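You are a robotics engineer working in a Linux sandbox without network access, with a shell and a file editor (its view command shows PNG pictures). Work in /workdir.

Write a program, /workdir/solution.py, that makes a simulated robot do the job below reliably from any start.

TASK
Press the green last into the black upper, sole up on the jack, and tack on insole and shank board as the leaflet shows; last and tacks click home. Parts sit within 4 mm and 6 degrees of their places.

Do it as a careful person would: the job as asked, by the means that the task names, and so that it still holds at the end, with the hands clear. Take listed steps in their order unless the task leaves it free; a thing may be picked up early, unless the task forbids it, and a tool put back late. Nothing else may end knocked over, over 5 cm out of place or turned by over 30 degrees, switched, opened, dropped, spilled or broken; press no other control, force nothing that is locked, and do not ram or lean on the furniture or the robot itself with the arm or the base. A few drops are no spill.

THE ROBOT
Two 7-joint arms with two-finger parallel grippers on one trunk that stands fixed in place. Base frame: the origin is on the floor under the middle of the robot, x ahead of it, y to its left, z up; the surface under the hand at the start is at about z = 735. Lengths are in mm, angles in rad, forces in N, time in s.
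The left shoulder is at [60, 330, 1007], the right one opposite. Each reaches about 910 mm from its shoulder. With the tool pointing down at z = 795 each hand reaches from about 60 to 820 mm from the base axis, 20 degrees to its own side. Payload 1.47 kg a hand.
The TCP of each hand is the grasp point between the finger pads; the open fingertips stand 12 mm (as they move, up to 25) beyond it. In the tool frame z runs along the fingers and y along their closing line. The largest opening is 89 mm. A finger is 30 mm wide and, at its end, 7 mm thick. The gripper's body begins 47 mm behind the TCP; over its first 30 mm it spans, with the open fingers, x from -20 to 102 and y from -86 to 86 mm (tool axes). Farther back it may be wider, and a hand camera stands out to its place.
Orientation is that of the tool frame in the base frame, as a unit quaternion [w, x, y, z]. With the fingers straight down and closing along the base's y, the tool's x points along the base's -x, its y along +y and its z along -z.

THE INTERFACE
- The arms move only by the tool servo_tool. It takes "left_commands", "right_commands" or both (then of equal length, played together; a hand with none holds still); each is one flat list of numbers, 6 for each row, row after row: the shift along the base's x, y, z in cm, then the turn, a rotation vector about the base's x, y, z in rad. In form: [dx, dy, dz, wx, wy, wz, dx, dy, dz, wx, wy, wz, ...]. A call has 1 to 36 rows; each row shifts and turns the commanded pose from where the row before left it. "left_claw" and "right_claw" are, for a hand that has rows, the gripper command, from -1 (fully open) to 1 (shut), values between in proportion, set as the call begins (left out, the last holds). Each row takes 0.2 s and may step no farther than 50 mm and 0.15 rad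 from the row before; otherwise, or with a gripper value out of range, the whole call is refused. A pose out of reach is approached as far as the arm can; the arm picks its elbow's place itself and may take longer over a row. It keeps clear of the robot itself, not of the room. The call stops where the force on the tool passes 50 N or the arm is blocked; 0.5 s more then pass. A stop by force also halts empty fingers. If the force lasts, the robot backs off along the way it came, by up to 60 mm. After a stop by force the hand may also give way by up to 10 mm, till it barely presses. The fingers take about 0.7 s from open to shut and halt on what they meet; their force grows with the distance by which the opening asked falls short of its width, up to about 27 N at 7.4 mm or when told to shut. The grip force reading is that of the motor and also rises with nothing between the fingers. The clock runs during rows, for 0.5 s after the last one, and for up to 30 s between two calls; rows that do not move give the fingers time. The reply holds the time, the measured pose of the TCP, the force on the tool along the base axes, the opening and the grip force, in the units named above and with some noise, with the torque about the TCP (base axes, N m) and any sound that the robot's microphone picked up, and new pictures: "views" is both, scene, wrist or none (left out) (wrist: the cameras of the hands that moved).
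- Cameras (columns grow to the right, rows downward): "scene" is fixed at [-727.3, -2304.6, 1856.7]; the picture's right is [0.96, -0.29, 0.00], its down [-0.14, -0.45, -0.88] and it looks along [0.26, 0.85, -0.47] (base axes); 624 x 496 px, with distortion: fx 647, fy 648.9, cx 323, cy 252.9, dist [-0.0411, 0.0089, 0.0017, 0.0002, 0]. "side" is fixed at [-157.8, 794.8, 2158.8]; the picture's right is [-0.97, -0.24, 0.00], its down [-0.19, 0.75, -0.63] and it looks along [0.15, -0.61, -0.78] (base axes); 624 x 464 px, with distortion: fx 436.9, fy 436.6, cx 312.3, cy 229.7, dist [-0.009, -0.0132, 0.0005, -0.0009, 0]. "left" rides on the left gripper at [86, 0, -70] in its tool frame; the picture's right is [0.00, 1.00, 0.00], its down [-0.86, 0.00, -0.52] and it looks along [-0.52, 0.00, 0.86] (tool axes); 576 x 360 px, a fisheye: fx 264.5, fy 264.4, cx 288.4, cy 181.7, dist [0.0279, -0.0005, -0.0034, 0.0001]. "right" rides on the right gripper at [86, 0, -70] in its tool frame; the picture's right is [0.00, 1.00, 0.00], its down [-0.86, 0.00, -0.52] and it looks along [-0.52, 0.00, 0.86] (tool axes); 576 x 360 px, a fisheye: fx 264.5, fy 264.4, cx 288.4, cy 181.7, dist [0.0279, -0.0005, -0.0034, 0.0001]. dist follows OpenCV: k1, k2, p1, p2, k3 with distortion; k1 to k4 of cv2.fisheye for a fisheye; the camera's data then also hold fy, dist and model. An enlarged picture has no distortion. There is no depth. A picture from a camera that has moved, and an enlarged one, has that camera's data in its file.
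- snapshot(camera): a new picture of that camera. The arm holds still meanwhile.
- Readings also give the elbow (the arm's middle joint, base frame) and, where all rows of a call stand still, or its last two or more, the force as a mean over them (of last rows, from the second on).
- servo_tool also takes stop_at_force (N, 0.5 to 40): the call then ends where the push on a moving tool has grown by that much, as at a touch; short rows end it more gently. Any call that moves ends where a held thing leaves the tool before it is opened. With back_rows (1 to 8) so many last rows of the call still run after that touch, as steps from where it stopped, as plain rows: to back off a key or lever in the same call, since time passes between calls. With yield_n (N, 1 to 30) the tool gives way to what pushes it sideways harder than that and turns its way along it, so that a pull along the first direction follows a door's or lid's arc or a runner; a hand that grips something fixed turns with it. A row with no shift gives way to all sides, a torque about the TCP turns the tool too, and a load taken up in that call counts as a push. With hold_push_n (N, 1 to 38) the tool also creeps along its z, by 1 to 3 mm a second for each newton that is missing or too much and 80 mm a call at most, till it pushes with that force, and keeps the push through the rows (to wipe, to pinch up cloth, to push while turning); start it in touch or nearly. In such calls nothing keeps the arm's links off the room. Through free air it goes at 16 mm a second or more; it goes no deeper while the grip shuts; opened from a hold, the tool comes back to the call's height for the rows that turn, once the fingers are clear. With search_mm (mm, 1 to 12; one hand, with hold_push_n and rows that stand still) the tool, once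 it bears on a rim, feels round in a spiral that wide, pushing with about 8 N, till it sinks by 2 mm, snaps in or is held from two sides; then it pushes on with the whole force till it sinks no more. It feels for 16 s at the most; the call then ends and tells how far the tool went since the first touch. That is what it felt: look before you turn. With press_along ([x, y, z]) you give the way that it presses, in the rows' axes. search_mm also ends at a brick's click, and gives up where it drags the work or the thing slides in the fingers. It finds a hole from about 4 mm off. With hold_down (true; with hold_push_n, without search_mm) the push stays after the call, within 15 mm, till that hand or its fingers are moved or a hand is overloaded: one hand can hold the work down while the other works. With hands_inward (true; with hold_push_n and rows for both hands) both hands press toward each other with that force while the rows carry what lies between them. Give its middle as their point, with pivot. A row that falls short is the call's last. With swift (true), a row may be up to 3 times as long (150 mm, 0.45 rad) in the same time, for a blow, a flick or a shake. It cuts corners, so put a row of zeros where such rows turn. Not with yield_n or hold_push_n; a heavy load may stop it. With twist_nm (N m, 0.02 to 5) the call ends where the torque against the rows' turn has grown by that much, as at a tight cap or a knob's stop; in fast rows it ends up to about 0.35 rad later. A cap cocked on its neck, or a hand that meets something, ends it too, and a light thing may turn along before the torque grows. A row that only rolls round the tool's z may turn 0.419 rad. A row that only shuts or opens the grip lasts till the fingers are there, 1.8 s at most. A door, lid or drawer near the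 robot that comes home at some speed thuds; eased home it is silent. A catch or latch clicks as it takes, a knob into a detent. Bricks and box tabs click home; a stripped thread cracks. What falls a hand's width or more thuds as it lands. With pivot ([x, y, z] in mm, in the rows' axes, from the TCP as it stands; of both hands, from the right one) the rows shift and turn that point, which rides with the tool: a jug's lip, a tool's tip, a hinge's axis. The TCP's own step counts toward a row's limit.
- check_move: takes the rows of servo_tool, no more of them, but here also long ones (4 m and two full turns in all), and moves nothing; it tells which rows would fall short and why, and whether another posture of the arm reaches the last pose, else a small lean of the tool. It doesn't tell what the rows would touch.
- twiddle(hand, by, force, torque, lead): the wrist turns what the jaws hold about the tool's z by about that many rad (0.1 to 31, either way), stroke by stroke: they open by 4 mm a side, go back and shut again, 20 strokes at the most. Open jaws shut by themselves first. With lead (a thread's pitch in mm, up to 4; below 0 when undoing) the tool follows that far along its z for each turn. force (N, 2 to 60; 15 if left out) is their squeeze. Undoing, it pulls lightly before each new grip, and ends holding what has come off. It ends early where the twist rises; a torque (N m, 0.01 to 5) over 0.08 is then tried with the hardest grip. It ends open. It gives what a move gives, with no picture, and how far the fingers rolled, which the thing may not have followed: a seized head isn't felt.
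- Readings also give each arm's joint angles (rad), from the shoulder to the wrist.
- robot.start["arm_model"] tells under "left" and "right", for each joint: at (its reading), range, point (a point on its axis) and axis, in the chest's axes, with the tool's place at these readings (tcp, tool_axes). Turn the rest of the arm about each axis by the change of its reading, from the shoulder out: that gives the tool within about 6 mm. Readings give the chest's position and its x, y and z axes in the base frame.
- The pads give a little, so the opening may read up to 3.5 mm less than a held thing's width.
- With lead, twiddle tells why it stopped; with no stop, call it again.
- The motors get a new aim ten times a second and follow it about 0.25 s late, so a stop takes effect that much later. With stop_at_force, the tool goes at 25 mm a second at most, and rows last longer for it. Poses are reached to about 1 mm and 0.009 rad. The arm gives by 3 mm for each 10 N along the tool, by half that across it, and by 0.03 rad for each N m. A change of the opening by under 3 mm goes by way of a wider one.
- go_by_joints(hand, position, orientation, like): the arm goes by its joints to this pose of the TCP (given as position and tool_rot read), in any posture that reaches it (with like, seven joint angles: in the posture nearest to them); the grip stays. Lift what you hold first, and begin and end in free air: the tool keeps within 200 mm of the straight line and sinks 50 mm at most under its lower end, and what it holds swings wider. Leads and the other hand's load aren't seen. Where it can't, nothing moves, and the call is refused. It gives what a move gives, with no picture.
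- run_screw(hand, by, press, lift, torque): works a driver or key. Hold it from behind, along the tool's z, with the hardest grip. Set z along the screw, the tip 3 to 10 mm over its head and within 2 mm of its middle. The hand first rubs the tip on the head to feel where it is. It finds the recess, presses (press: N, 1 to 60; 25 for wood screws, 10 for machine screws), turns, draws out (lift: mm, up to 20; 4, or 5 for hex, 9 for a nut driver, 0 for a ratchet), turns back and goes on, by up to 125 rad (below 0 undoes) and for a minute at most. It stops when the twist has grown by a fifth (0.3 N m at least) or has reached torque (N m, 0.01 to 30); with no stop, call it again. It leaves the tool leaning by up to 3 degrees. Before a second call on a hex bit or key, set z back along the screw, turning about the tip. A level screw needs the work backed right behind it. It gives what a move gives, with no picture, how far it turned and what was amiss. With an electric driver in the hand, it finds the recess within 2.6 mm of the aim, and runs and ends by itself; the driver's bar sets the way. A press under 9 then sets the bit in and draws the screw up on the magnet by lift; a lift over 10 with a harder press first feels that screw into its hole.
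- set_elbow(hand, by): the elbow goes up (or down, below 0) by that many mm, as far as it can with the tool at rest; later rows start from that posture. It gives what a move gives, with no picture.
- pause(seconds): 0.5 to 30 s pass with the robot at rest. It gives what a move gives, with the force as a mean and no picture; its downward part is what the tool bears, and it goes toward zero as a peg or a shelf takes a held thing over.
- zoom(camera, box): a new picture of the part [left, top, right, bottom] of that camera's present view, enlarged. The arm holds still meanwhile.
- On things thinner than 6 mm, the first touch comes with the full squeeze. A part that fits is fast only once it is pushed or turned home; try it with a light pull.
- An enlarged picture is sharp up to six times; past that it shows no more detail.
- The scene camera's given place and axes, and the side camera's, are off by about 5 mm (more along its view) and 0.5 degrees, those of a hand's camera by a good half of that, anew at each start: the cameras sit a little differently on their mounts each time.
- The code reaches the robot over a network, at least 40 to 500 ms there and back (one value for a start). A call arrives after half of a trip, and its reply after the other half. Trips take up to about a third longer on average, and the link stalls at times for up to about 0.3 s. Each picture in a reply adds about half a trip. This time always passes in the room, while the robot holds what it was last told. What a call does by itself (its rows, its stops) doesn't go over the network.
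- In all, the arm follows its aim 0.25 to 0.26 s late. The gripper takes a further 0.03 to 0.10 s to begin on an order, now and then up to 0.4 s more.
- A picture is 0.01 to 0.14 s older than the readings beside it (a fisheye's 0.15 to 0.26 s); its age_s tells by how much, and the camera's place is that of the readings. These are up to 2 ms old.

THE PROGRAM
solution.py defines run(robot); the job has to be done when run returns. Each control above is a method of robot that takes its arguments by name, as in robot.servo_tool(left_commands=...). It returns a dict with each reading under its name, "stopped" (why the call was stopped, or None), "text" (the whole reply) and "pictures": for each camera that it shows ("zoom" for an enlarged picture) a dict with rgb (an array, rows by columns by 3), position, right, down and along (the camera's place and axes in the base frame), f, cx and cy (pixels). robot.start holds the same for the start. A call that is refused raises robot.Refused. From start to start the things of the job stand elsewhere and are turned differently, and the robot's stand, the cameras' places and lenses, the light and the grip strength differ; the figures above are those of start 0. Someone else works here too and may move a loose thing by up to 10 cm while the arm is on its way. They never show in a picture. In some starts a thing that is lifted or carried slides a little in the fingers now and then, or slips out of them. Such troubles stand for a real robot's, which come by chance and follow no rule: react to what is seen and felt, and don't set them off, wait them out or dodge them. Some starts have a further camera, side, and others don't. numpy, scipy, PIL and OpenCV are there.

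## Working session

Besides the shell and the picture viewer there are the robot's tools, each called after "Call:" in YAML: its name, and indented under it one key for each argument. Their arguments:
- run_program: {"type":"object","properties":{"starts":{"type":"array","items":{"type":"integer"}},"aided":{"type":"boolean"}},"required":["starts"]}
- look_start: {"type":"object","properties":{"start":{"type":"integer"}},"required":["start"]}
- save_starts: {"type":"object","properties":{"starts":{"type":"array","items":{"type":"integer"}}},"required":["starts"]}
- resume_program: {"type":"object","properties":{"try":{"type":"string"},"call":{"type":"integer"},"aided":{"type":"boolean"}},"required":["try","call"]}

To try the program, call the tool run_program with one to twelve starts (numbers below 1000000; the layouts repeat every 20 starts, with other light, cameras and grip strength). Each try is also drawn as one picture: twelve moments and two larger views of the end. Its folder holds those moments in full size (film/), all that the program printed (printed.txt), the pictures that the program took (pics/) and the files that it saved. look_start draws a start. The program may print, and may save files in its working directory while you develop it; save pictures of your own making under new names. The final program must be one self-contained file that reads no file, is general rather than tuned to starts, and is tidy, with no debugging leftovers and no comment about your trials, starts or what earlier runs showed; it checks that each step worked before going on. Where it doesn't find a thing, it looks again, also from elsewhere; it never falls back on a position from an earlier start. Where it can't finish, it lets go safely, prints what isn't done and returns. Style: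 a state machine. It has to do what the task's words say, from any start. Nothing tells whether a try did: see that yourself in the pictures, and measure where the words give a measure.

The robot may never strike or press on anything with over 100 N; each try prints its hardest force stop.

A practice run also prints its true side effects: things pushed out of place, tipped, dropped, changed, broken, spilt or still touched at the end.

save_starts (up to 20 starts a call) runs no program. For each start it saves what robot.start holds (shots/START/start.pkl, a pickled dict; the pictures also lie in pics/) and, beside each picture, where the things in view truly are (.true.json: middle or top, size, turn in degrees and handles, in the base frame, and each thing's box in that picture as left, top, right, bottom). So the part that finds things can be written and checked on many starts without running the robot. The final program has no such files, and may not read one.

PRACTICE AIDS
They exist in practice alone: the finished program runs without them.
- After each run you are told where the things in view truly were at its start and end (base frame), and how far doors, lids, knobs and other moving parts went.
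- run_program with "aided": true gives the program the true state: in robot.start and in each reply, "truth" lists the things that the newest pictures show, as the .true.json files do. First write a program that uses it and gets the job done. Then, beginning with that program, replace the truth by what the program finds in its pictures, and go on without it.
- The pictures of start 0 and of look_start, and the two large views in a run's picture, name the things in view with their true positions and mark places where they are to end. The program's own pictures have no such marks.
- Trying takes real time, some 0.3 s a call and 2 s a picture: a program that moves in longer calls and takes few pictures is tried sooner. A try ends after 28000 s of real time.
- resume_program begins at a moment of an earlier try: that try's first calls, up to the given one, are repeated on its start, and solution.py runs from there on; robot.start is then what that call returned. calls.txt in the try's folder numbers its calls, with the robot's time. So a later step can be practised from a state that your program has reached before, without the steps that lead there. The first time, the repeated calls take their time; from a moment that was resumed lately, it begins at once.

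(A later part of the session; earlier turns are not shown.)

```bash
cd /workdir && ls src dev bak && cmp solution.py bak/solution_038.py && wc -l solution.py src/* && cat src/23_parts* src/24_finding*
```

```text
bak:
solution_038.py
src_021
src_023
src_024
src_025
src_027
src_030
src_032
src_036
src_037
src_038

dev:
base.py
build.sh
dbg.py
drops.py
e1.py
e10.py
e11.py
e12.py
e13.py
e2.py
e3.py
e4.py
e5.py
e6.py
e7.py
e8.py
e9.py
ed.py
fake.py
final.py
flip.py
geo.py
kin.py
lib0.py
mkshapes.py
model.py
mont.py
p.sh
pv.py
sheets.py
sum.py
swing.py
t_cast.py
t_cast2.py
t_cast3.py
t_jack.py
t_loose.py
t_loose2.py
t_paint.py
vs.py
ways.py

src:
10_geometry.py
20_shapes.py
21_sight.py
22b_obstacles.py
22c_tables.py
23_parts.py
24_finding.py
25_hand.py
30_arm.py
35_cell.py
38_grips.py
40_job.py
  2182 solution.py
   149 src/10_geometry.py
   156 src/20_shapes.py
   184 src/21_sight.py
    39 src/22b_obstacles.py
    50 src/22c_tables.py
   101 src/23_parts.py
   216 src/24_finding.py
    50 src/25_hand.py
   369 src/30_arm.py
    30 src/35_cell.py
    50 src/38_grips.py
   784 src/40_job.py
  4360 total

# ---------------------------------------------------------------- the parts

BENCH = 735.0
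RAILS = 14.0  # the height of the rails on which the sheets are laid out
THICK = 3.0
LEAN = 0.7  # of the leaflets, mm back for each mm up


def rectangle(x, y):
    return [(x[0], y[0]), (x[1], y[0]), (x[1], y[1]), (x[0], y[1])]


class Sheet:
    """The insole or the shank board. Its frame is on the upper face, at the waist hole, with x to the toe."""

    GRIP = -53.0  # between two rails

    def __init__(self, name, colour, layer, holes, edges):
        self.name, self.holes, self.on_seat = name, np.outer(holes, X), Pose(layer * THICK * Z)
        x, left, right = np.array(edges, float).T
        self.outline = np.r_[np.c_[x, left], np.c_[x, right][::-1]]
        self.pattern = Pattern(((colour,), 0, [self.outline]))
        self.points = np.c_[self.outline, np.zeros(len(self.outline))]
        left, right = (np.interp(self.GRIP - 15, x, side) for side in (left, right))
        self.width, self.centre = left - right, (left + right) / 2


HEEL, WAIST, TOE = -95.0, 0.0, 75.0
INSOLE = Sheet("insole", "white", 1, (WAIST, HEEL, TOE), [
    (-122, 5, -5), (-118, 14, -14), (-110, 21, -21), (-100, 25, -25), (-85, 26.5, -26), (-70, 27.5, -25.5),
    (-35, 28.5, -21), (-20, 30.5, -20.5), (0, 33.5, -24), (25, 38, -33.5), (45, 39.5, -39.5), (60, 37.5, -40),
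    (80, 31.5, -35.5), (100, 21.5, -26), (115, 10.5, -15), (122, 2, -6)])
SHANK = Sheet("shank board", "red", 2, (WAIST, HEEL), [
    (-116, 4, -4), (-110, 16, -16), (-103, 21, -21), (-94, 23.3, -23.3), (10, 18, -18), (17.5, 12, -12)])


class Shoe:
    """The upper or the last. Its frame is that of its shape."""

    def __init__(self, name, paints, solid, ankle, sole):
        self.name, self.paints, self.solid = name, paints, solid
        self.points = solid.corners[::3].reshape(-1, 3)
        self.pattern = Pattern((paints, 30, [np.r_[solid.corners[:, 1, :2], solid.corners[::-1, -2, :2]]]))
        ends = [Pose(R=turn(Z, end)) for end in (0, 180)]
        self.sole_grips = [Pose(sole, turn(Y, lean)) @ Pose(-20 * Z) @ end
                           for end in ends for lean in (0, 12, 24, 36, -15)]
        self.other_grips = [grip @ end for end in ends for grip in (
            ankle @ Pose(R=DOWNWARD), Pose([24, 10, 32], turn(X, 90)), Pose([24, -14, 32], turn(X, -90)))]

    def resting(self, place, yaw, roll):
        """Its pose on the bench; the roll is 0 with the sole up and 180 with the sole down."""
        R = turn(Z, yaw) @ turn(X, roll) @ DOWNWARD
        middle = R @ self.solid.middle
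        return Pose([place[0] - middle[0], place[1] - middle[1], BENCH - (self.points @ R[2]).min()], R)

    def blocks(self, pose):
        z = self.points[:, 2]
        layers = [self.points[(low < z) & (z < high)] for low, high in ((-9, 45), (30, 65), (50, 99))]
        return [Block(pose, *np.transpose([points.min(0), points.max(0)])) for points in layers]


# A shoe is taken by the ankle or across the instep to be turned over, and by the sole to be put on the jack.
# On the heavy last the fingers lean, so that their lower corners pinch it over its centre of mass.
UPPER = Shoe("upper", ("black", "dark"), UPPER_SHAPE, ankle=Pose([-35, -2, 62]), sole=(-15, -3, 25))
LAST = Shoe("last", ("green",), LAST_SHAPE, ankle=Pose([-27, 0, 61], turn(Y, 12)), sole=(-24, -1, 21.5))

LAST_HOLES = np.array([[WAIST, 0, -2.3], [HEEL, 0, 0.4], [TOE, 0, -0.4]])  # in the frame of the insole's underside

# The jack's frame is under the middle of its plate, with x from the heel cup to the toe pad.
PLATE = 12.0
CUP = [(-45, 39), (-90, 39), (-116, 28), (-127, 11), (-127, -11), (-116, -28), (-90, -39), (-45, -39)]
JACK = Pattern(
    (("steel", "orange"), PLATE, [rectangle((-138, 138), (-54, 54))]),
    (("orange",), 77, [rectangle((72, 91), (-25, 25)),
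                       CUP + [(-45, -26), (-85, -26), (-103, -14), (-103, 14), (-85, 26), (-45, 26)]]))
SHOE_ON_JACK = Pose([4, 0.5, 124], DOWNWARD)
SEAT_ON_JACK = Pose([7, 1, 125.4])


def jack_blocks(jack):
    cup = cv2.fillPoly(np.zeros((301, 301), np.uint8), [np.array(CUP)[:, ::-1] + 150], 1)
    return {"plate": [Block(jack, (-138, 138), (-54, 54), (0, PLATE))],
            "jack": [Block(jack, (70, 93), (-26, 26), (0, 81)), Prism(jack, cv2.dilate(cup, disc(1)) > 0, 1.0, 78)]}


# A tack's frame is under its head, with x along the pin.
HEAD, PIN, FLANGE = 16.2, 16.6, 6.05
SPOOL = lathe((-HEAD, -15.6, -14, -13.2, -3, -2.2, 0), (5.4, FLANGE, FLANGE, 4.9, 4.9, FLANGE, FLANGE))


class Tack:
    """One of the three tacks, by the hole that it goes into."""

    points = np.vstack([SPOOL.corners[::5, ::2].reshape(-1, 3), np.outer(np.linspace(0, PIN, 6), X)])

    def __init__(self, name, x, sheets):
        self.name, self.hole = name, np.array([x, 0, sheets * THICK])


TACKS = (Tack("waist tack", WAIST, 2), Tack("heel tack", HEEL, 2), Tack("toe tack", TOE, 1))

# ---------------------------------------------------------------- finding the parts in pictures


def find_heads(view, level):
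    """The yellow patches that are about as large as a tack's head at this level: their middles (pixels) and masks."""
    scale = view.scale(view.on_plane(view.centre, level * Z))
    mask = np.uint8(paint(view, "yellow", "glint on yellow") > 0.5)
    mask = np.uint8(ndimage.binary_fill_holes(cv2.morphologyEx(mask, cv2.MORPH_CLOSE, disc(max(1.5, 1.5 * scale)))))
    _, labels, stats, middles = cv2.connectedComponentsWithStats(mask)
    return [(middles[i], labels == i) for i in range(1, len(stats)) if 35 < stats[i, cv2.CC_STAT_AREA] / scale**2 < 700]


def find_head(view, near, leeway):
    """The head nearest to a point, if there is one within the leeway."""
    def away(head):
        return np.linalg.norm(head[0] - view.project(near)) / view.scale(near)

    return min((head for head in find_heads(view, near[2]) if away(head) < leeway), key=away, default=None)


def pin_marks(view, tack):
    """Points along that part of the pin which the head does not hide from the view."""
    slant = np.radians(np.clip(angle(tack.R[:, 0], tack.p - view.pose.p), 25, 90))
    return np.outer(np.linspace(min(1.5 + FLANGE / np.tan(slant), PIN - 6), PIN - 2.5, 24), X)


def find_pin(view, tack, leeway, swing):
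    """Looks for the pin's two edges within so many mm and degrees of the tack's pin.

    Returns how clear they are (0 to 1.5), and two pixels on the line between them.
    """
    grain, marks = 0.13, pin_marks(view, tack)
    along, across = marks[:, :1] - marks[:, 0].mean(), unit(np.cross(tack.R[:, 0], tack.p - view.pose.p))
    offsets = np.arange(-leeway - 2.7, leeway + 2.7, grain)
    image = cv2.GaussianBlur(tones(view.rgb), (0, 0), 0.2 * view.scale(tack.p)) * np.float32([0.6, 3, 2])
    best = -1.0, None
    for slope in np.tan(np.radians(np.arange(-swing, swing + 0.1, 1.0))):
        points = (tack @ marks)[:, None] + across * (offsets + slope * along)[..., None]
        strip = ndimage.uniform_filter1d(sample(image, view.project(points)), 5, axis=0)
        edge = np.sqrt(np.minimum(np.linalg.norm(np.gradient(strip, grain, axis=1), axis=-1), 0.8)).mean(0)
        score = np.minimum(edge[10:-30], edge[30:-10]) + (edge[10:-30] + edge[30:-10] - edge[:-40] - edge[40:]) / 2
        if score.max() > best[0]:
            best = float(score.max()), view.project(points[[0, -1], score.argmax() + 20])
    return best


def pin_misses(views, tack, lines):
    """How far (mm) the tack's pin is from the planes in which the views saw it."""
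    return np.concatenate([(tack @ pin_marks(view, tack)[[0, -1]] - view.pose.p) @ unit(np.cross(*view.rays(pixels)))
                           for view, pixels in zip(views, lines)])


def tack_pose(middle, direction):
    """The pose of a tack from the middle of its head and the direction of its pin."""
    direction = unit(direction)
    up = Z if abs(direction[2]) < 0.9 else X
    return Pose(middle + HEAD / 2 * direction, frame(direction, up - direction * (up @ direction)))


def fit_tack(views, near, leeway):
    """A tack that lies or stands near a point, from views in which its whole head shows; or None."""
    heads = [find_head(view, near, leeway) for view in views]
    if any(head is None for head in heads):
        return None
    middle = triangulate(views, [pixel for pixel, _ in heads], near)

    def overlap(tack):
        masks = [(SPOOL.mask(view, tack) > 0, mask) for view, (_, mask) in zip(views, heads)]
        return min((a & b).sum() / (a | b).sum() for a, b in masks)

    directions = [turn(Z, yaw) @ X + rise * Z for yaw in range(0, 180, 12) for rise in (-0.35, 0, 0.35)]
    lying = max((tack_pose(middle, direction) for direction in directions), key=overlap)
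    standing = tack_pose(middle, -Z)
    if overlap(standing) > overlap(lying):
        return standing if overlap(standing) > 0.75 else None
    lying = fit_shape(SPOOL, views, lying, [1, 1, 1, 20, 20, 20], reach=(1.5, 1, 0.6))[1]
    tacks = [tack_pose(lying @ SPOOL.middle, way * lying.R[:, 0]) for way in (1, -1)]
    tack = max(tacks, key=lambda t: sum(find_pin(view, t, 1.0, 4)[0] for view in views))
    middle, direction, seen = tack @ SPOOL.middle, tack.R[:, 0], [find_pin(view, tack, 1.0, 4)[1] for view in views]
    step = solve(lambda s: pin_misses(views, tack_pose(middle, direction + s), seen), [0.04] * 3, 0.4)
    tack = tack_pose(middle, direction + step)
    return tack if overlap(tack) > 0.8 else None


def fit_held_tack(views, tool, held):
    """The tack's pose in the tool frame, from the hand's own view and one from the side; or None."""
    start, yellows = held, [np.argwhere(paint(view, "yellow") > 0.5)[:, ::-1] for view in views]
    for leeways in (((2.5, 2), (5, 14)), ((1.5, 2), (2, 5))):
        tack = tool @ held
        (clear, own), (side_clear, side) = (find_pin(view, tack, *leeway) for view, leeway in zip(views, leeways))
        rims = []
        for view, yellow in zip(views, yellows):
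            along, scale = unit(view.project(tack @ X) - view.project(tack.p)), view.scale(tack.p)
            head = yellow[np.linalg.norm(yellow - view.project(tack @ SPOOL.middle), axis=1) < 17 * scale]
            if len(head) > 8 * scale**2:
                top, bottom, rim = np.percentile(head @ along, (40, 60, 99.5))
                rims.append((view, along, rim))
                if view is views[0] and clear < 0.9:  # against a pale ground the head shows the pin's line better
                    own = np.array([head[head @ along < top].mean(0), head[head @ along > bottom].mean(0)])

        def misses(step):
            moved = tool @ start.nudged(step)
            ends = [((view.project(moved @ SPOOL.corners[-1]) @ along).max() - rim) / view.scale(moved.p) / 4
                    for view, along, rim in rims]
            return np.r_[pin_misses(views, moved, (own, side)), ends]

        held = start.nudged(solve(misses, [4, 1.5, 4, 0.015, 0.15, 0.015], 0.25))
    return held if side_clear > 0.55 and rims else None


class Plan:
    """What the views show of the bench, laid out on its plane."""

    def __init__(self, views, middle, reach, grain):
        self.middle, self.points, self.grain = middle, level_grid(middle, reach, grain), grain
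        self.mat, self.white = (self.painted(views, name) for name in ("mat", "white"))

    def painted(self, views, name):
        laid = [lay(view, paint(view, name), self.points) for view in views]
        return np.any([(share > 0.5) & seen for share, seen in laid], axis=0)

    def screen(self, azimuth):
        """From 0 to 1, how much stands close by the middle toward this azimuth."""
        q = (self.points - self.middle) @ turn(Z, azimuth)
        return 1 - self.mat[(q[..., 0] > 11) & (q[..., 0] < 24) & (np.abs(q[..., 1]) < 10)].mean()

    def relief(self, view, tack, on_mat):
        """What the view from above shows round a tack. Boards have a low rim; all else is as high as the tack block."""
        q = tack.inv @ view.on_plane(view.project(self.points), tack.p, tack.R[:, 2])

        def near(by):
            along, aside = q[..., 0], np.abs(q[..., 1])
            return (along > -HEAD - by) & (along < PIN + by) & (aside < by + np.where(along < by, FLANGE, 1.5))

        bare = self.painted([view], "mat or its glow") | near(2)
        if not on_mat:
            bare |= self.even_ground(view, near(2), near(6))
        marked = cv2.morphologyEx(np.uint8(~bare), cv2.MORPH_OPEN, disc(2 if on_mat else 4))
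        islands = ndimage.binary_fill_holes(marked == 0) & (marked > 0)
        sheets = cv2.morphologyEx(marked * (self.white | self.painted([view], "red")), cv2.MORPH_OPEN, disc(4))
        high = islands | (sheets > 0) | (cv2.erode(marked, disc(12 / self.grain)) > 0) if on_mat else marked > 0
        return [Prism(Pose(self.middle), marked > 0, self.grain, 4.5), Prism(Pose(self.middle), high, self.grain, 22)]

    def even_ground(self, view, inner, outer):
        """The region without sharp edges that fills most of the ring between two masks."""
        laid = cv2.GaussianBlur(lay(view, balanced(view), self.points)[0], (0, 0), 0.7 / self.grain)
        slope = np.linalg.norm(np.gradient(laid, self.grain, axis=(0, 1)), axis=(0, -1))
        labels = ndimage.label(ndimage.binary_opening((slope < 0.05) & ~inner, disc(1.5 / self.grain)))[0]
        counts = np.bincount(labels[outer], minlength=2)[1:]
        return ndimage.binary_dilation(labels == 1 + counts.argmax(), disc(1.5 / self.grain))

    def leaflets(self, beyond):
        """A block for each of the big white boards that lean on the bench beyond this x."""
        paper = np.uint8(self.white & ~self.mat & (self.points[..., 0] > beyond))
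        paper = cv2.morphologyEx(paper, cv2.MORPH_CLOSE, disc(6 / self.grain))
        labels = ndimage.label(paper)[0]
        cores = cv2.erode(np.uint8(ndimage.binary_fill_holes(paper)), disc(40 / self.grain), borderValue=0)
        blocks = []
        for label in set(labels[cores > 0]) - {0}:
            points = self.points[labels == label]

            def front(yaw):
                turned = points @ turn(Z, yaw)
                return turned[turned[:, 0] < np.percentile(turned[:, 0], 0.1) + 12]

            yaw = max(range(-20, 21), key=lambda y: len(front(y)))
            edge = front(yaw)
            blocks.append(Block(Pose(BENCH * Z, turn(Z, yaw)), edge[:, 0].min() + np.array([-4, 200]),
                                (edge[:, 1].min() - 10, edge[:, 1].max() + 10), (0, 270), LEAN))
        return blocks


@functools.lru_cache(maxsize=4)
def shoe_share(shoe, view):
    """A quarter-size picture that is 1 where the view shows the shoe's paint, 0 on the hands and -1 elsewhere."""
    share = (2 * paint(view, *shoe.paints) - 1) * (1 - hidden_by(view, view.hands))
    return cv2.resize(np.float32(share), None, fx=0.25, fy=0.25, interpolation=cv2.INTER_AREA)


def match_shoe(shoe, view, poses, leeway):
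    """Shifts each pose across the view to where the shoe's paint best fills its silhouette. Gives scores and poses."""
    matches = []
    for pose in poses:
        middle = pose @ shoe.solid.middle
        scale = view.scale(middle) / 4
        mask, pad = shoe.solid.mask(view, pose, 4), int(leeway * scale)
        ring = cv2.dilate(mask, disc(10 * scale)) - mask
        kernel = np.float32(mask / (2 * mask.sum() + 1) - ring / (2 * ring.sum() + 1))
        _, score, _, at = cv2.minMaxLoc(cv2.matchTemplate(np.pad(shoe_share(shoe, view), pad), kernel, cv2.TM_CCORR))
        found = view.on_plane(view.project(middle) + 4 * (np.array(at) - pad), middle, view.pose.R[:, 2])
        matches.append((score, pose.shifted(found - middle)))
    return matches


def fit_loose_shoe(shoe, views, near, attitudes):
    """The shoe near a point, searched from these attitudes, each rolled all round its length."""
    middle = shoe.solid.middle

    def best(count, poses, leeway):
        if len(views) > 1:
            matches = zip(*(match_shoe(shoe, view, poses, leeway) for view in views))
            pixels = [[view.project(pose @ middle) for view, (_, pose) in zip(views, match)] for match in matches]
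            poses = [pose.shifted(triangulate(views, at, near) - pose @ middle) for pose, at in zip(poses, pixels)]
        scores, kept = np.sum([[score for score, _ in match_shoe(shoe, view, poses, 3)] for view in views], axis=0), []
        for i in np.argsort(-scores):
            if len(kept) < count and all(poses[i].off(other)[1] > 35 for other in kept):
                kept.append(poses[i])
        return kept

    turns = [R @ turn(X, roll) for R in attitudes for roll in range(0, 360, 30)]
    poses = best(8, [Pose(near - R @ middle, R) for R in turns], 70)
    for count, by in ((6, 14), (4, 14), (3, 7), (3, 7)):
        steps = [Pose(middle, spin(np.radians(by) * axis)) @ Pose(-middle) for axis in (0 * X, X, -X, Y, -Y, Z, -Z)]
        poses = best(count, [pose @ step for pose in poses for step in steps], 12)
    return max((fit_shape(shoe.solid, views, pose, [15, 15, 15, 10, 10, 10]) for pose in poses[:2]), key=first)
```

```bash
cd /workdir && sed -n 1,420p src/40_job*
```

```text
# ---------------------------------------------------------------- the job

State = enum.Enum("State", """SURVEY CALIBRATE NEXT PICK_SHOE TURN_SHOE SEAT_SHOE CHECK_JACK PRESS_LAST
                              PICK_SHEET LAY_SHEET CHECK_SHEET
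                              FIND_TACK PICK_TACK MOVE_TACK DRIVE_TACK PRESS_TACK INSPECT RECOVER GIVE_UP DONE""")

STRAYS = Tack("clearing of the jack", 0, 0)  # tacks that lie where the shoe would cover them are first laid aside
PARTS = (UPPER, LAST, INSOLE, SHANK, *TACKS)
ABOVE = [(0, 0), (12, 180), (25, 180)]
PATIENCE = 10  # troubles with one part before giving up
LATEST = 2700  # seconds after which nothing is tried anew


class Job:
    """Each state is a method that returns the next state, or raises Trouble, which leads to RECOVER."""

    def __init__(self, robot):
        self.cell = Cell(robot)
        self.left, self.right = self.cell.arms
        self.blocks = self.cell.blocks
        self.todo = [STRAYS, *PARTS]
        self.troubles = collections.Counter()
        self.uncalibrated = [self.right, self.left]
        self.views, self.rounds, self.heads, self.seen = [], 0, [], {}
        self.jack = self.jack_view = self.plan = self.seat = self.tack = None

    def run(self):
        state = State.SURVEY
        while state is not State.DONE:
            try:
                state = getattr(self, state.name.lower())()
            except Exception as trouble:  # whatever goes wrong, the hands must end up safe
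                print(f"{state.name}: {trouble}")
                state = State.DONE if state is State.GIVE_UP else State.RECOVER

    @property
    def part(self):
        return self.todo[0] if self.todo else None

    @property
    def holder(self):
        return next((arm for arm in self.cell.arms if arm.grip), None)

    @property
    def worker(self):
        """The arm that works at the jack: the right one, on the side of the sheets, if it reaches there with ease."""
        tool = Pose(self.jack @ [-30, 0, 220], DOWNWARD)
        return self.right if self.right.posture(tool) is not None else self.left

    @property
    def placed(self):
        """The parts that are on the jack once the present one is."""
        return [part for part in PARTS if part not in self.todo[1:]]

    @property
    def latches(self):
        """How many things should have clicked home by the end of the present step."""
        return sum(part is LAST or part in TACKS for part in self.placed)

    def finished(self):
        print(f"done: {self.todo.pop(0).name}")
        return State.NEXT

    def next(self):
        if self.jack is None:
            return State.SURVEY
        if self.uncalibrated:
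            return State.CALIBRATE
        if self.part is None:
            return State.INSPECT
        return {Shoe: State.PICK_SHOE, Sheet: State.PICK_SHEET, Tack: State.FIND_TACK}[type(self.part)]

    # -- looking round

    def look_round(self):
        """Wide views of the bench, from other places each time."""
        shift = np.array([(0, 0, 0), (-70, 50, 0), (50, -60, 0)][self.rounds % 3])
        self.rounds, views = self.rounds + 1, []
        for arm in self.cell.arms:
            arm.park()
            arm.claw(OPEN)
        for arm, places in ((self.left, ((450, 400, 0), (680, 280, 25), (480, 170, 0))),
                            (self.right, ((450, -280, 0), (680, -120, 25), (480, -30, 0)))):
            targets = [(shift + [x, y, BENCH], [(tilt, 180), (tilt + 15, 180)]) for x, y, tilt in places]
            own = [arm.picture(target, 400) for target, directions in targets if arm.aim(target, 400, directions)]
            arm.park()
            for view in own:
                arm.mat = view.mat = mat_tones(own)
            views += own
        self.views, self.plan = views, Plan(views, np.array([560, 0, BENCH]), 620, 4.0)
        self.spot_heads()

    def spot_heads(self):
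        """Notes the spots in the wide views that may be tacks, but not those printed on a leaflet."""
        spots = []
        for view in self.views:
            for pixel, mask in find_heads(view, BENCH):
                spot, around = self.under(view, pixel), cv2.dilate(np.uint8(mask), disc(10)) > mask
                if paint(view, "mat")[around].mean() > 0.4 or not any(b.shades(spot) for b in self.blocks["leaflets"]):
                    spots.append((np.linalg.norm(pixel - view.centre), spot))
        self.heads = []
        for _, spot in sorted(spots, key=first):
            if all(np.linalg.norm(spot - other) > 15 for other in self.heads):
                self.heads.append(spot)

    def under(self, view, pixel):
        """Where the head of a tack is that shows at this pixel: on the shoe's sole or else on the bench."""
        if self.seat is not None:
            spot = view.on_plane(pixel, self.seat.p + 11 * Z)
            if cv2.pointPolygonTest(np.float32(INSOLE.outline), tuple((self.seat.inv @ spot)[:2]), True) > -6:
                return spot
        return view.on_plane(pixel, (BENCH + 10) * Z)

    def leads(self, pattern, level, least):
        """The poses at which the wide views show something like the pattern, best first."""
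        if not self.views:
            self.look_round()
        found = [pattern.search(view, view.on_plane(view.centre, level * Z), 320) for view in self.views]
        poses = []
        for score, pose in sorted(found, key=first, reverse=True):
            if score > least and all(pose.off(other)[0] > 40 for other in poses):
                poses.append(pose)
        return poses

    def places(self, part):
        """Where to look for a shoe or a sheet: first where it was last seen, then by the wide views."""
        if part in self.seen:
            yield self.seen.pop(part)
        if isinstance(part, Sheet):
            yield from self.leads(part.pattern, BENCH + RAILS + THICK, 0.55)
        else:
            yield from (pose for pose in self.leads(part.pattern, BENCH, 0.3) if pose.off(self.jack)[0] > 45)
        if self.troubles[part]:
            yield self.seat @ part.on_seat if isinstance(part, Sheet) else self.jack @ SHOE_ON_JACK

    def survey(self):
        """Finds the jack and what stands in the arms' way. Till then the bench is taken to be full of things."""
        self.blocks["bench"] = [Block(Pose(), (150, 1100), (-1000, 1000), (0, BENCH + 90))]
        self.blocks["leaflets"] = [Block(Pose(BENCH * Z), (540, 1100), (-1000, 1000), (0, 270), LEAN)]
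        for rough in self.leads(JACK, BENCH, 0.45):
            self.blocks["leaflets"] = self.plan.leaflets(rough.p[0] + 130) or self.blocks["leaflets"]
            view = self.left.look(rough.p, 170, 300, ABOVE)[0]
            score, jack = JACK.search(view, rough.p, 25, heading(rough.R[:, 0]), 12)
            if score > 0.55:
                break
        else:
            raise Trouble("the jack is not in sight")
        self.jack, self.jack_view = jack, view
        self.blocks.update(jack_blocks(jack))
        self.spot_heads()
        for shoe in (UPPER, LAST):
            for rough in itertools.islice(self.places(shoe), 1):
                self.seen[shoe] = rough
                self.blocks[shoe] = shoe.blocks(shoe.resting(rough.p, heading(rough.R[:, 0]), 180))
        self.blocks["bench"] = [Block(Pose(), (150, 1100), (-1000, 1000), (0, BENCH + 25))]
        self.left.park()
        return State.NEXT

    def calibrate(self):
        """Learns how a camera sits on its hand, from the holes of the two sheets seen from many sides."""
        arm, sheets = self.uncalibrated[0], {}
        for sheet in (INSOLE, SHANK):
            for rough in itertools.islice(self.places(sheet), 1):
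                self.seen[sheet], sheets[sheet] = rough, []
        if INSOLE not in sheets:
            raise Trouble("the insole is not in sight")
        target = self.seen[INSOLE] @ [-10, -35, 0]
        for tilt, azimuth, distance, roll in ((0, 0, 300, 0), (35, 90, 240, 0), (30, 135, 240, 70), (35, 180, 240, -60),
                                              (30, -90, 240, 0), (0, 0, 200, 0), (25, 0, 240, 0)):
            directions = [(tilt, azimuth * arm.side), (tilt - 12, azimuth * arm.side)]
            if arm.aim(target, distance, directions, rolls=arm.side * np.array([roll, roll / 2, 30, -30])):
                view = arm.picture(target, 125)
                for sheet, sightings in sheets.items():
                    rough = self.seen[sheet]
                    score, pose = sheet.pattern.best(view, rough.p, 20, 1.5, [heading(rough.R[:, 0])])
                    sightings += sight_holes([view], pose, sheet.holes, 5) if score > 0.55 else []
        arm.park()
        sheets = {sheet: sightings for sheet, sightings in sheets.items() if len(sightings) >= 3 * len(sheet.holes)}
        if INSOLE not in sheets:
            raise Trouble("the insole's holes were seen too seldom")
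        mount, miss = fit_mount(list(sheets.values()), [self.seen[sheet] for sheet in sheets])
        if miss > 0.5:
            raise Trouble(f"the views of the {arm.name} camera do not agree")
        self.uncalibrated.pop(0).mount = mount
        if arm is self.left:
            self.jack_view.pose = self.jack_view.given @ mount
            self.jack = JACK.search(self.jack_view, self.jack.p, 12, heading(self.jack.R[:, 0]), 6)[1]
            self.blocks.update(jack_blocks(self.jack))
        return State.NEXT

    # -- upper and last

    def find_shoe(self, shoe):
        for rough in self.places(shoe):
            arm = self.cell.nearer(rough.p)[0]
            arm.other.park()
            near = np.r_[rough.p[:2], max(BENCH + 40, rough.p[2] - 40)]
            views = arm.look(near, 170, 310, ABOVE, arm.beside(40), [(40, 180), (28, 180), (30, 0)])
            attitudes = [turn(Z, heading(rough.R[:, 0]) + yaw) for yaw in (0, 15, -15, 180, 195, 165)]
            fits = fit_loose_shoe(shoe, views, near, attitudes), fit_shape(shoe.solid, views, rough, [8, 8, 8, 6, 6, 6])
            agree, pose = max(fits, key=first)
            if agree > 0.6:
                self.blocks[shoe] = shoe.blocks(pose)
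                return pose
        raise Trouble(f"the {shoe.name} is not where it was seen")

    def measure_shoe(self, arm, *tilts):
        """Fits the shoe in a hand to views from the other one, of which the first shows its profile."""
        shoe, held = arm.grip.part, arm.grip.held
        views = arm.other.look(arm.pose @ held @ shoe.solid.middle, 165, 300, *map(arm.other.beside, tilts))
        swung = [arm.pose @ Pose(R=turn(Y, swing)) @ held for swing in range(-78, 79, 6)]
        guesses = arm.pose @ held, max(match_shoe(shoe, views[0], swung, 25), key=first)[1]
        agree, pose = max((fit_shape(shoe.solid, views, guess, [8, 8, 8, 5, 5, 5]) for guess in guesses), key=first)
        if agree < 0.6:
            agree, pose = fit_loose_shoe(shoe, views, pose @ shoe.solid.middle, [pose.R for pose in swung[3::4]])
        if agree < 0.55 or len(views) < 2:
            raise Trouble(f"the {shoe.name} cannot be made out in the {arm.name} hand")
        arm.grip = arm.grip._replace(held=arm.pose.inv @ pose)

    def seating(self, arm, held, tips=(0,)):
        """The tool's pose that puts a held shoe on the jack, tipped by the first of these angles in reach; or None."""
        for tip in tips:
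            tool = self.jack @ SHOE_ON_JACK @ Pose(40 * Z, turn(Y, tip)) @ Pose(-40 * Z) @ held.inv
            if all(arm.posture(tool.shifted(height * Z)) is not None for height in (120, 0)):
                return tool
        return None

    def sole_grips(self, arm, shoe):
        """The grips by the sole with which the arm can put the shoe on the jack, even if it tips in the fingers."""
        return (grip for grip in shoe.sole_grips if all(self.seating(arm, grip.inv, [tip]) for tip in (-6, 6)))

    def shoe_ways(self, shoe, pose):
        """The arms and tool poses that come at the shoe from above, best first, and the pose that they give it."""
        grips = list(itertools.product(self.cell.arms, shoe.other_grips))
        if pose.R[2, 2] < 0:
            grips += [(arm, grip) for arm in self.cell.nearer(pose.p) for grip in self.sole_grips(arm, shoe)]
        ways = []
        for roll, (arm, grip) in itertools.product((0, 18, -18), grips):
            rolled = pose @ Pose(30 * Z, turn(X, roll)) @ Pose(-30 * Z)
            slant = angle((rolled @ grip).R[:, 2], -Z)
            if slant < 55:
                ways.append(((slant + 1.5 * abs(roll)) // 20, (arm, rolled @ grip, rolled)))
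        return [way for _, way in sorted(ways, key=first)]

    def confirm_shoe(self, arm, pose):
        """Sees that the shoe still lies as it did when the hand set out for it."""
        view = arm.picture(pose.p, 170)
        agree, now = fit_shape(self.part.solid, [view], pose, [4, 4, 0.3, 0.3, 0.3, 3], reach=(8, 4, 3))
        if agree < 0.45 or now.off(pose)[0] > 6:
            raise Trouble(f"the {self.part.name} has been moved")

    def pick_shoe(self):
        """Takes the shoe however it lies. Unless that is by the sole, it has to be turned over."""
        shoe = self.part
        pose = self.find_shoe(shoe)
        for arm, tool, rolled in self.shoe_ways(shoe, pose):
            before, points = tool @ Pose(-70 * Z), tool @ hand_points(OPEN)
            room = min(self.cell.distance(points, (shoe, "bench")).min() + 4, points[:, 2].min() - BENCH)
            joints = arm.posture(before)
            if joints is not None and room > 2 and arm.follow([tool], joints):
                break
        else:
            raise Trouble(f"the fingers cannot get at the {shoe.name}")
        arm.other.park()
        arm.claw(OPEN)
        arm.travel(before, joints)
        self.confirm_shoe(arm, pose)
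        if arm.feel(tool, 6, step=8):
            raise Trouble(f"the fingers met something on their way to the {shoe.name}")
        self.confirm_shoe(arm, pose)
        arm.take(shoe, rolled, 0)
        del self.blocks[shoe]
        arm.rise(np.clip(930 - arm.pose.p[2], 70, 120))
        return self.with_shoe(arm)

    def with_shoe(self, arm):
        return State.SEAT_SHOE if arm.grip.held.R[2, 2] > 0.5 else State.TURN_SHOE

    def handover(self, giver, shoe):
        """Where to hold the shoe out, beside the jack and well inside the bench, and the grip for the other hand."""
        side, held, grips = giver.side, giver.grip.held, list(self.sole_grips(giver.other, shoe))
        attitudes = turn(X, -90 * side), turn(Y, 180) @ turn(X, -90 * side), DOWNWARD, turn(Z, 180) @ DOWNWARD
        for up, aside, ahead, R in itertools.product((230, 260), (140, 80, 200, 0), (0, -60, 50, -120), attitudes):
            offer = Pose(self.jack.p + [ahead, aside * side, up] - R @ shoe.solid.middle, R)
            if (R @ held.R[2])[1] * side < -0.3 and giver.reaches(offer @ held.inv, 20) is not None:
                for grip in grips:
                    if all(giver.other.posture(offer @ grip @ Pose(-back * Z)) is not None for back in (0, 90)):
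                        return offer, grip
        raise Trouble(f"there is no room to turn the {shoe.name} over")

    def turn_shoe(self):
        """One hand holds the shoe out on its side, and the other one takes it by the sole."""
        shoe, giver = self.part, self.holder
        taker, source = giver.other, giver.grip.source
        offer, grip = self.handover(giver, shoe)
        upright = giver.pose.shifted((offer.p - giver.pose.p) * [1, 1, 0] + 35 * giver.side * Y)
        if giver.pose.R[2, 2] < -0.7 and giver.reaches(upright, 20) is not None:
            giver.carry(upright)
        giver.carry(offer @ giver.grip.held.inv)
        taker.claw(OPEN)
        self.measure_shoe(giver, 25, 75)
        if self.with_shoe(giver) is State.SEAT_SHOE:
            taker.park()
            return State.SEAT_SHOE
        if (giver.pose @ giver.grip.held).off(offer)[1] > 5:
            giver.carry(offer @ giver.grip.held.inv)
        pose = giver.pose @ giver.grip.held
        taker.travel(pose @ grip @ Pose(-80 * Z))
        if taker.feel(pose @ grip, 6, step=8):
            raise Trouble(f"the {taker.name} hand met the {shoe.name} too soon")
        taker.take(shoe, pose, 0, source)
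        giver.release(OPEN)
        giver.glide(giver.pose @ Pose(-110 * Z), step=25)
        giver.park()
        return State.SEAT_SHOE

    def seat_shoe(self):
        """Lowers the upper onto the jack, or the last into the upper till the fingers meet its rim."""
        shoe, arm = self.part, self.holder

        def seating():
            tool = self.seating(arm, arm.grip.held, (0, 5, -5, 10, -10, 15, -15, 22, -22))
            if tool is None:
                raise Trouble(f"the {shoe.name} cannot be held level over the jack")
            return tool

        arm.carry(seating().shifted(120 * Z))
        self.measure_shoe(arm, 80, 50)
        tool = seating()
        arm.glide(tool.shifted(110 * Z), step=15, swing=0.06)
        allowed = (8 if shoe is UPPER else 34) + angle((tool @ arm.grip.held).R[:, 2], -Z)
        for aside in (0 * Y, -arm.side * Y, arm.side * Y, X, -X):
            arm.trim(tool.shifted(3.5 * aside + (arm.pose.p[2] - tool.p[2]) * Z))
            arm.feel(tool.shifted(3.5 * aside - 4 * Z), 4, step=6)
            short = arm.pose.p[2] - tool.p[2]
            if short < allowed:
                break
            arm.rise(8)
        else:
            raise Trouble(f"the {shoe.name} met something {short:.0f} mm over its seat")
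        arm.release(arm.gap + 26)
        self.blocks["shoe"] = UPPER.blocks(self.jack @ SHOE_ON_JACK)
        arm.glide(arm.pose @ Pose(-70 * Z), step=20)
        return State.CHECK_JACK if shoe is UPPER else State.PRESS_LAST

    def check_jack(self):
        """Sees what is on the jack by now. A last that fell may have landed in the upper, or knocked it off."""
        goal = self.jack @ SHOE_ON_JACK
        self.right.park()
        self.left.claw(OPEN)
        views = self.left.look(goal @ [0, 0, 30], 165, 300, self.left.beside(55), ABOVE)
        agree, pose = fit_shape(UPPER.solid, views, goal, [5, 5, 3, 3, 3, 3])
        if agree < 0.55:
            perched = (goal.shifted(15 * way + 10 * Z) for way in (X, -X, Y, -Y))
            fits = (fit_shape(UPPER.solid, views, guess, [8, 8, 8, 6, 6, 6]) for guess in perched)
            agree, pose = max(fits, key=first)
        if agree < 0.55 or max(pose.off(goal)) > 6:
            self.blocks[UPPER] = self.blocks.get(UPPER, []) + [Block(self.jack, (-150, 150), (-70, 70), (0, 150))]
            self.seen.update({UPPER: pose} if agree > 0.55 else {})
            if self.blocks.pop("shoe", None):
                self.todo = [UPPER] + [part for part in self.todo if part is not UPPER]
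                raise Trouble("the upper does not sit on the jack")
            return State.PICK_SHOE
        self.blocks.pop(UPPER, None)
        self.blocks["shoe"] = UPPER.blocks(goal)
        if self.part is UPPER:
            return self.finished()
        self.left.park()
        return State.PRESS_LAST if self.measure_holes(LAST_HOLES, self.jack @ SEAT_ON_JACK) else State.PICK_SHOE

    def measure_holes(self, holes, pose):
        """The pose of the last or of a sheet on it, by its holes as seen from above and from the side; or None."""
        target, arm = pose @ [-10, 0, 0], self.worker
        views = arm.look(target, 105, 220, ABOVE) + arm.other.look(target, 105, 260, arm.other.beside(50))
        return fit_holes(sight_holes(views, pose, holes, 9), pose, len(holes) + 1, rise=4, tilt=1.5)

    def press_home(self, seat):
        """Presses with shut fingers on the tacks and on the sole, till all that should have clicked home has."""
        sole = THICK * sum(isinstance(part, Sheet) for part in self.placed)
        spots = [tack.hole + HEAD * Z for tack in TACKS[::-1] if tack in self.placed]
        for spot in spots + [np.array([x, 0, sole]) for x in (-47, -66, 40, -66)]:
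            if self.cell.clicks >= self.latches:
                break
            tool = seat @ Pose(spot + tip_reach(0) * Z, DOWNWARD)
            arm = self.worker if self.worker.posture(tool) is not None else self.worker.other
            arm.other.park()
            arm.claw(0)
            arm.carry(tool.shifted(50 * Z))
            arm.press(tool.shifted(-12 * Z), self.latches)
            arm.glide(tool.shifted(60 * Z), step=20)
        for arm in self.cell.arms:
            arm.claw(OPEN)

    def press_last(self):
        seat = self.jack @ SEAT_ON_JACK
        self.press_home(seat)
        self.seat = self.measure_holes(LAST_HOLES, seat)
        if self.seat is None or self.cell.clicks < self.latches and self.seat.p[2] > seat.p[2] + 2:
            raise Trouble("the last has not gone home")
        return self.finished()

    # -- insole and shank board

    def find_sheet(self, sheet, arm):
        for rough in self.places(sheet):
            views = arm.look(rough @ sheet.points.mean(0), 145, 260, ABOVE, arm.beside(30))
            score, pose = sheet.pattern.search(views[0], rough.p, 45, heading(rough.R[:, 0]), 24)
            sightings = sight_holes(views, pose, sheet.holes, 10) if score > 0.6 else []
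            pose = fit_holes(sightings, pose, len(sheet.holes) + 1, rise=15, tilt=2)
            if pose is not None:
                return pose
        raise Trouble(f"the {sheet.name} is not where it was seen")

    def pick_sheet(self):
        """Takes the sheet by its edges with a light squeeze, the fingertips a little below it."""
        sheet, arm = self.part, self.worker
        arm.other.park()
        pose = self.find_sheet(sheet, arm)
```

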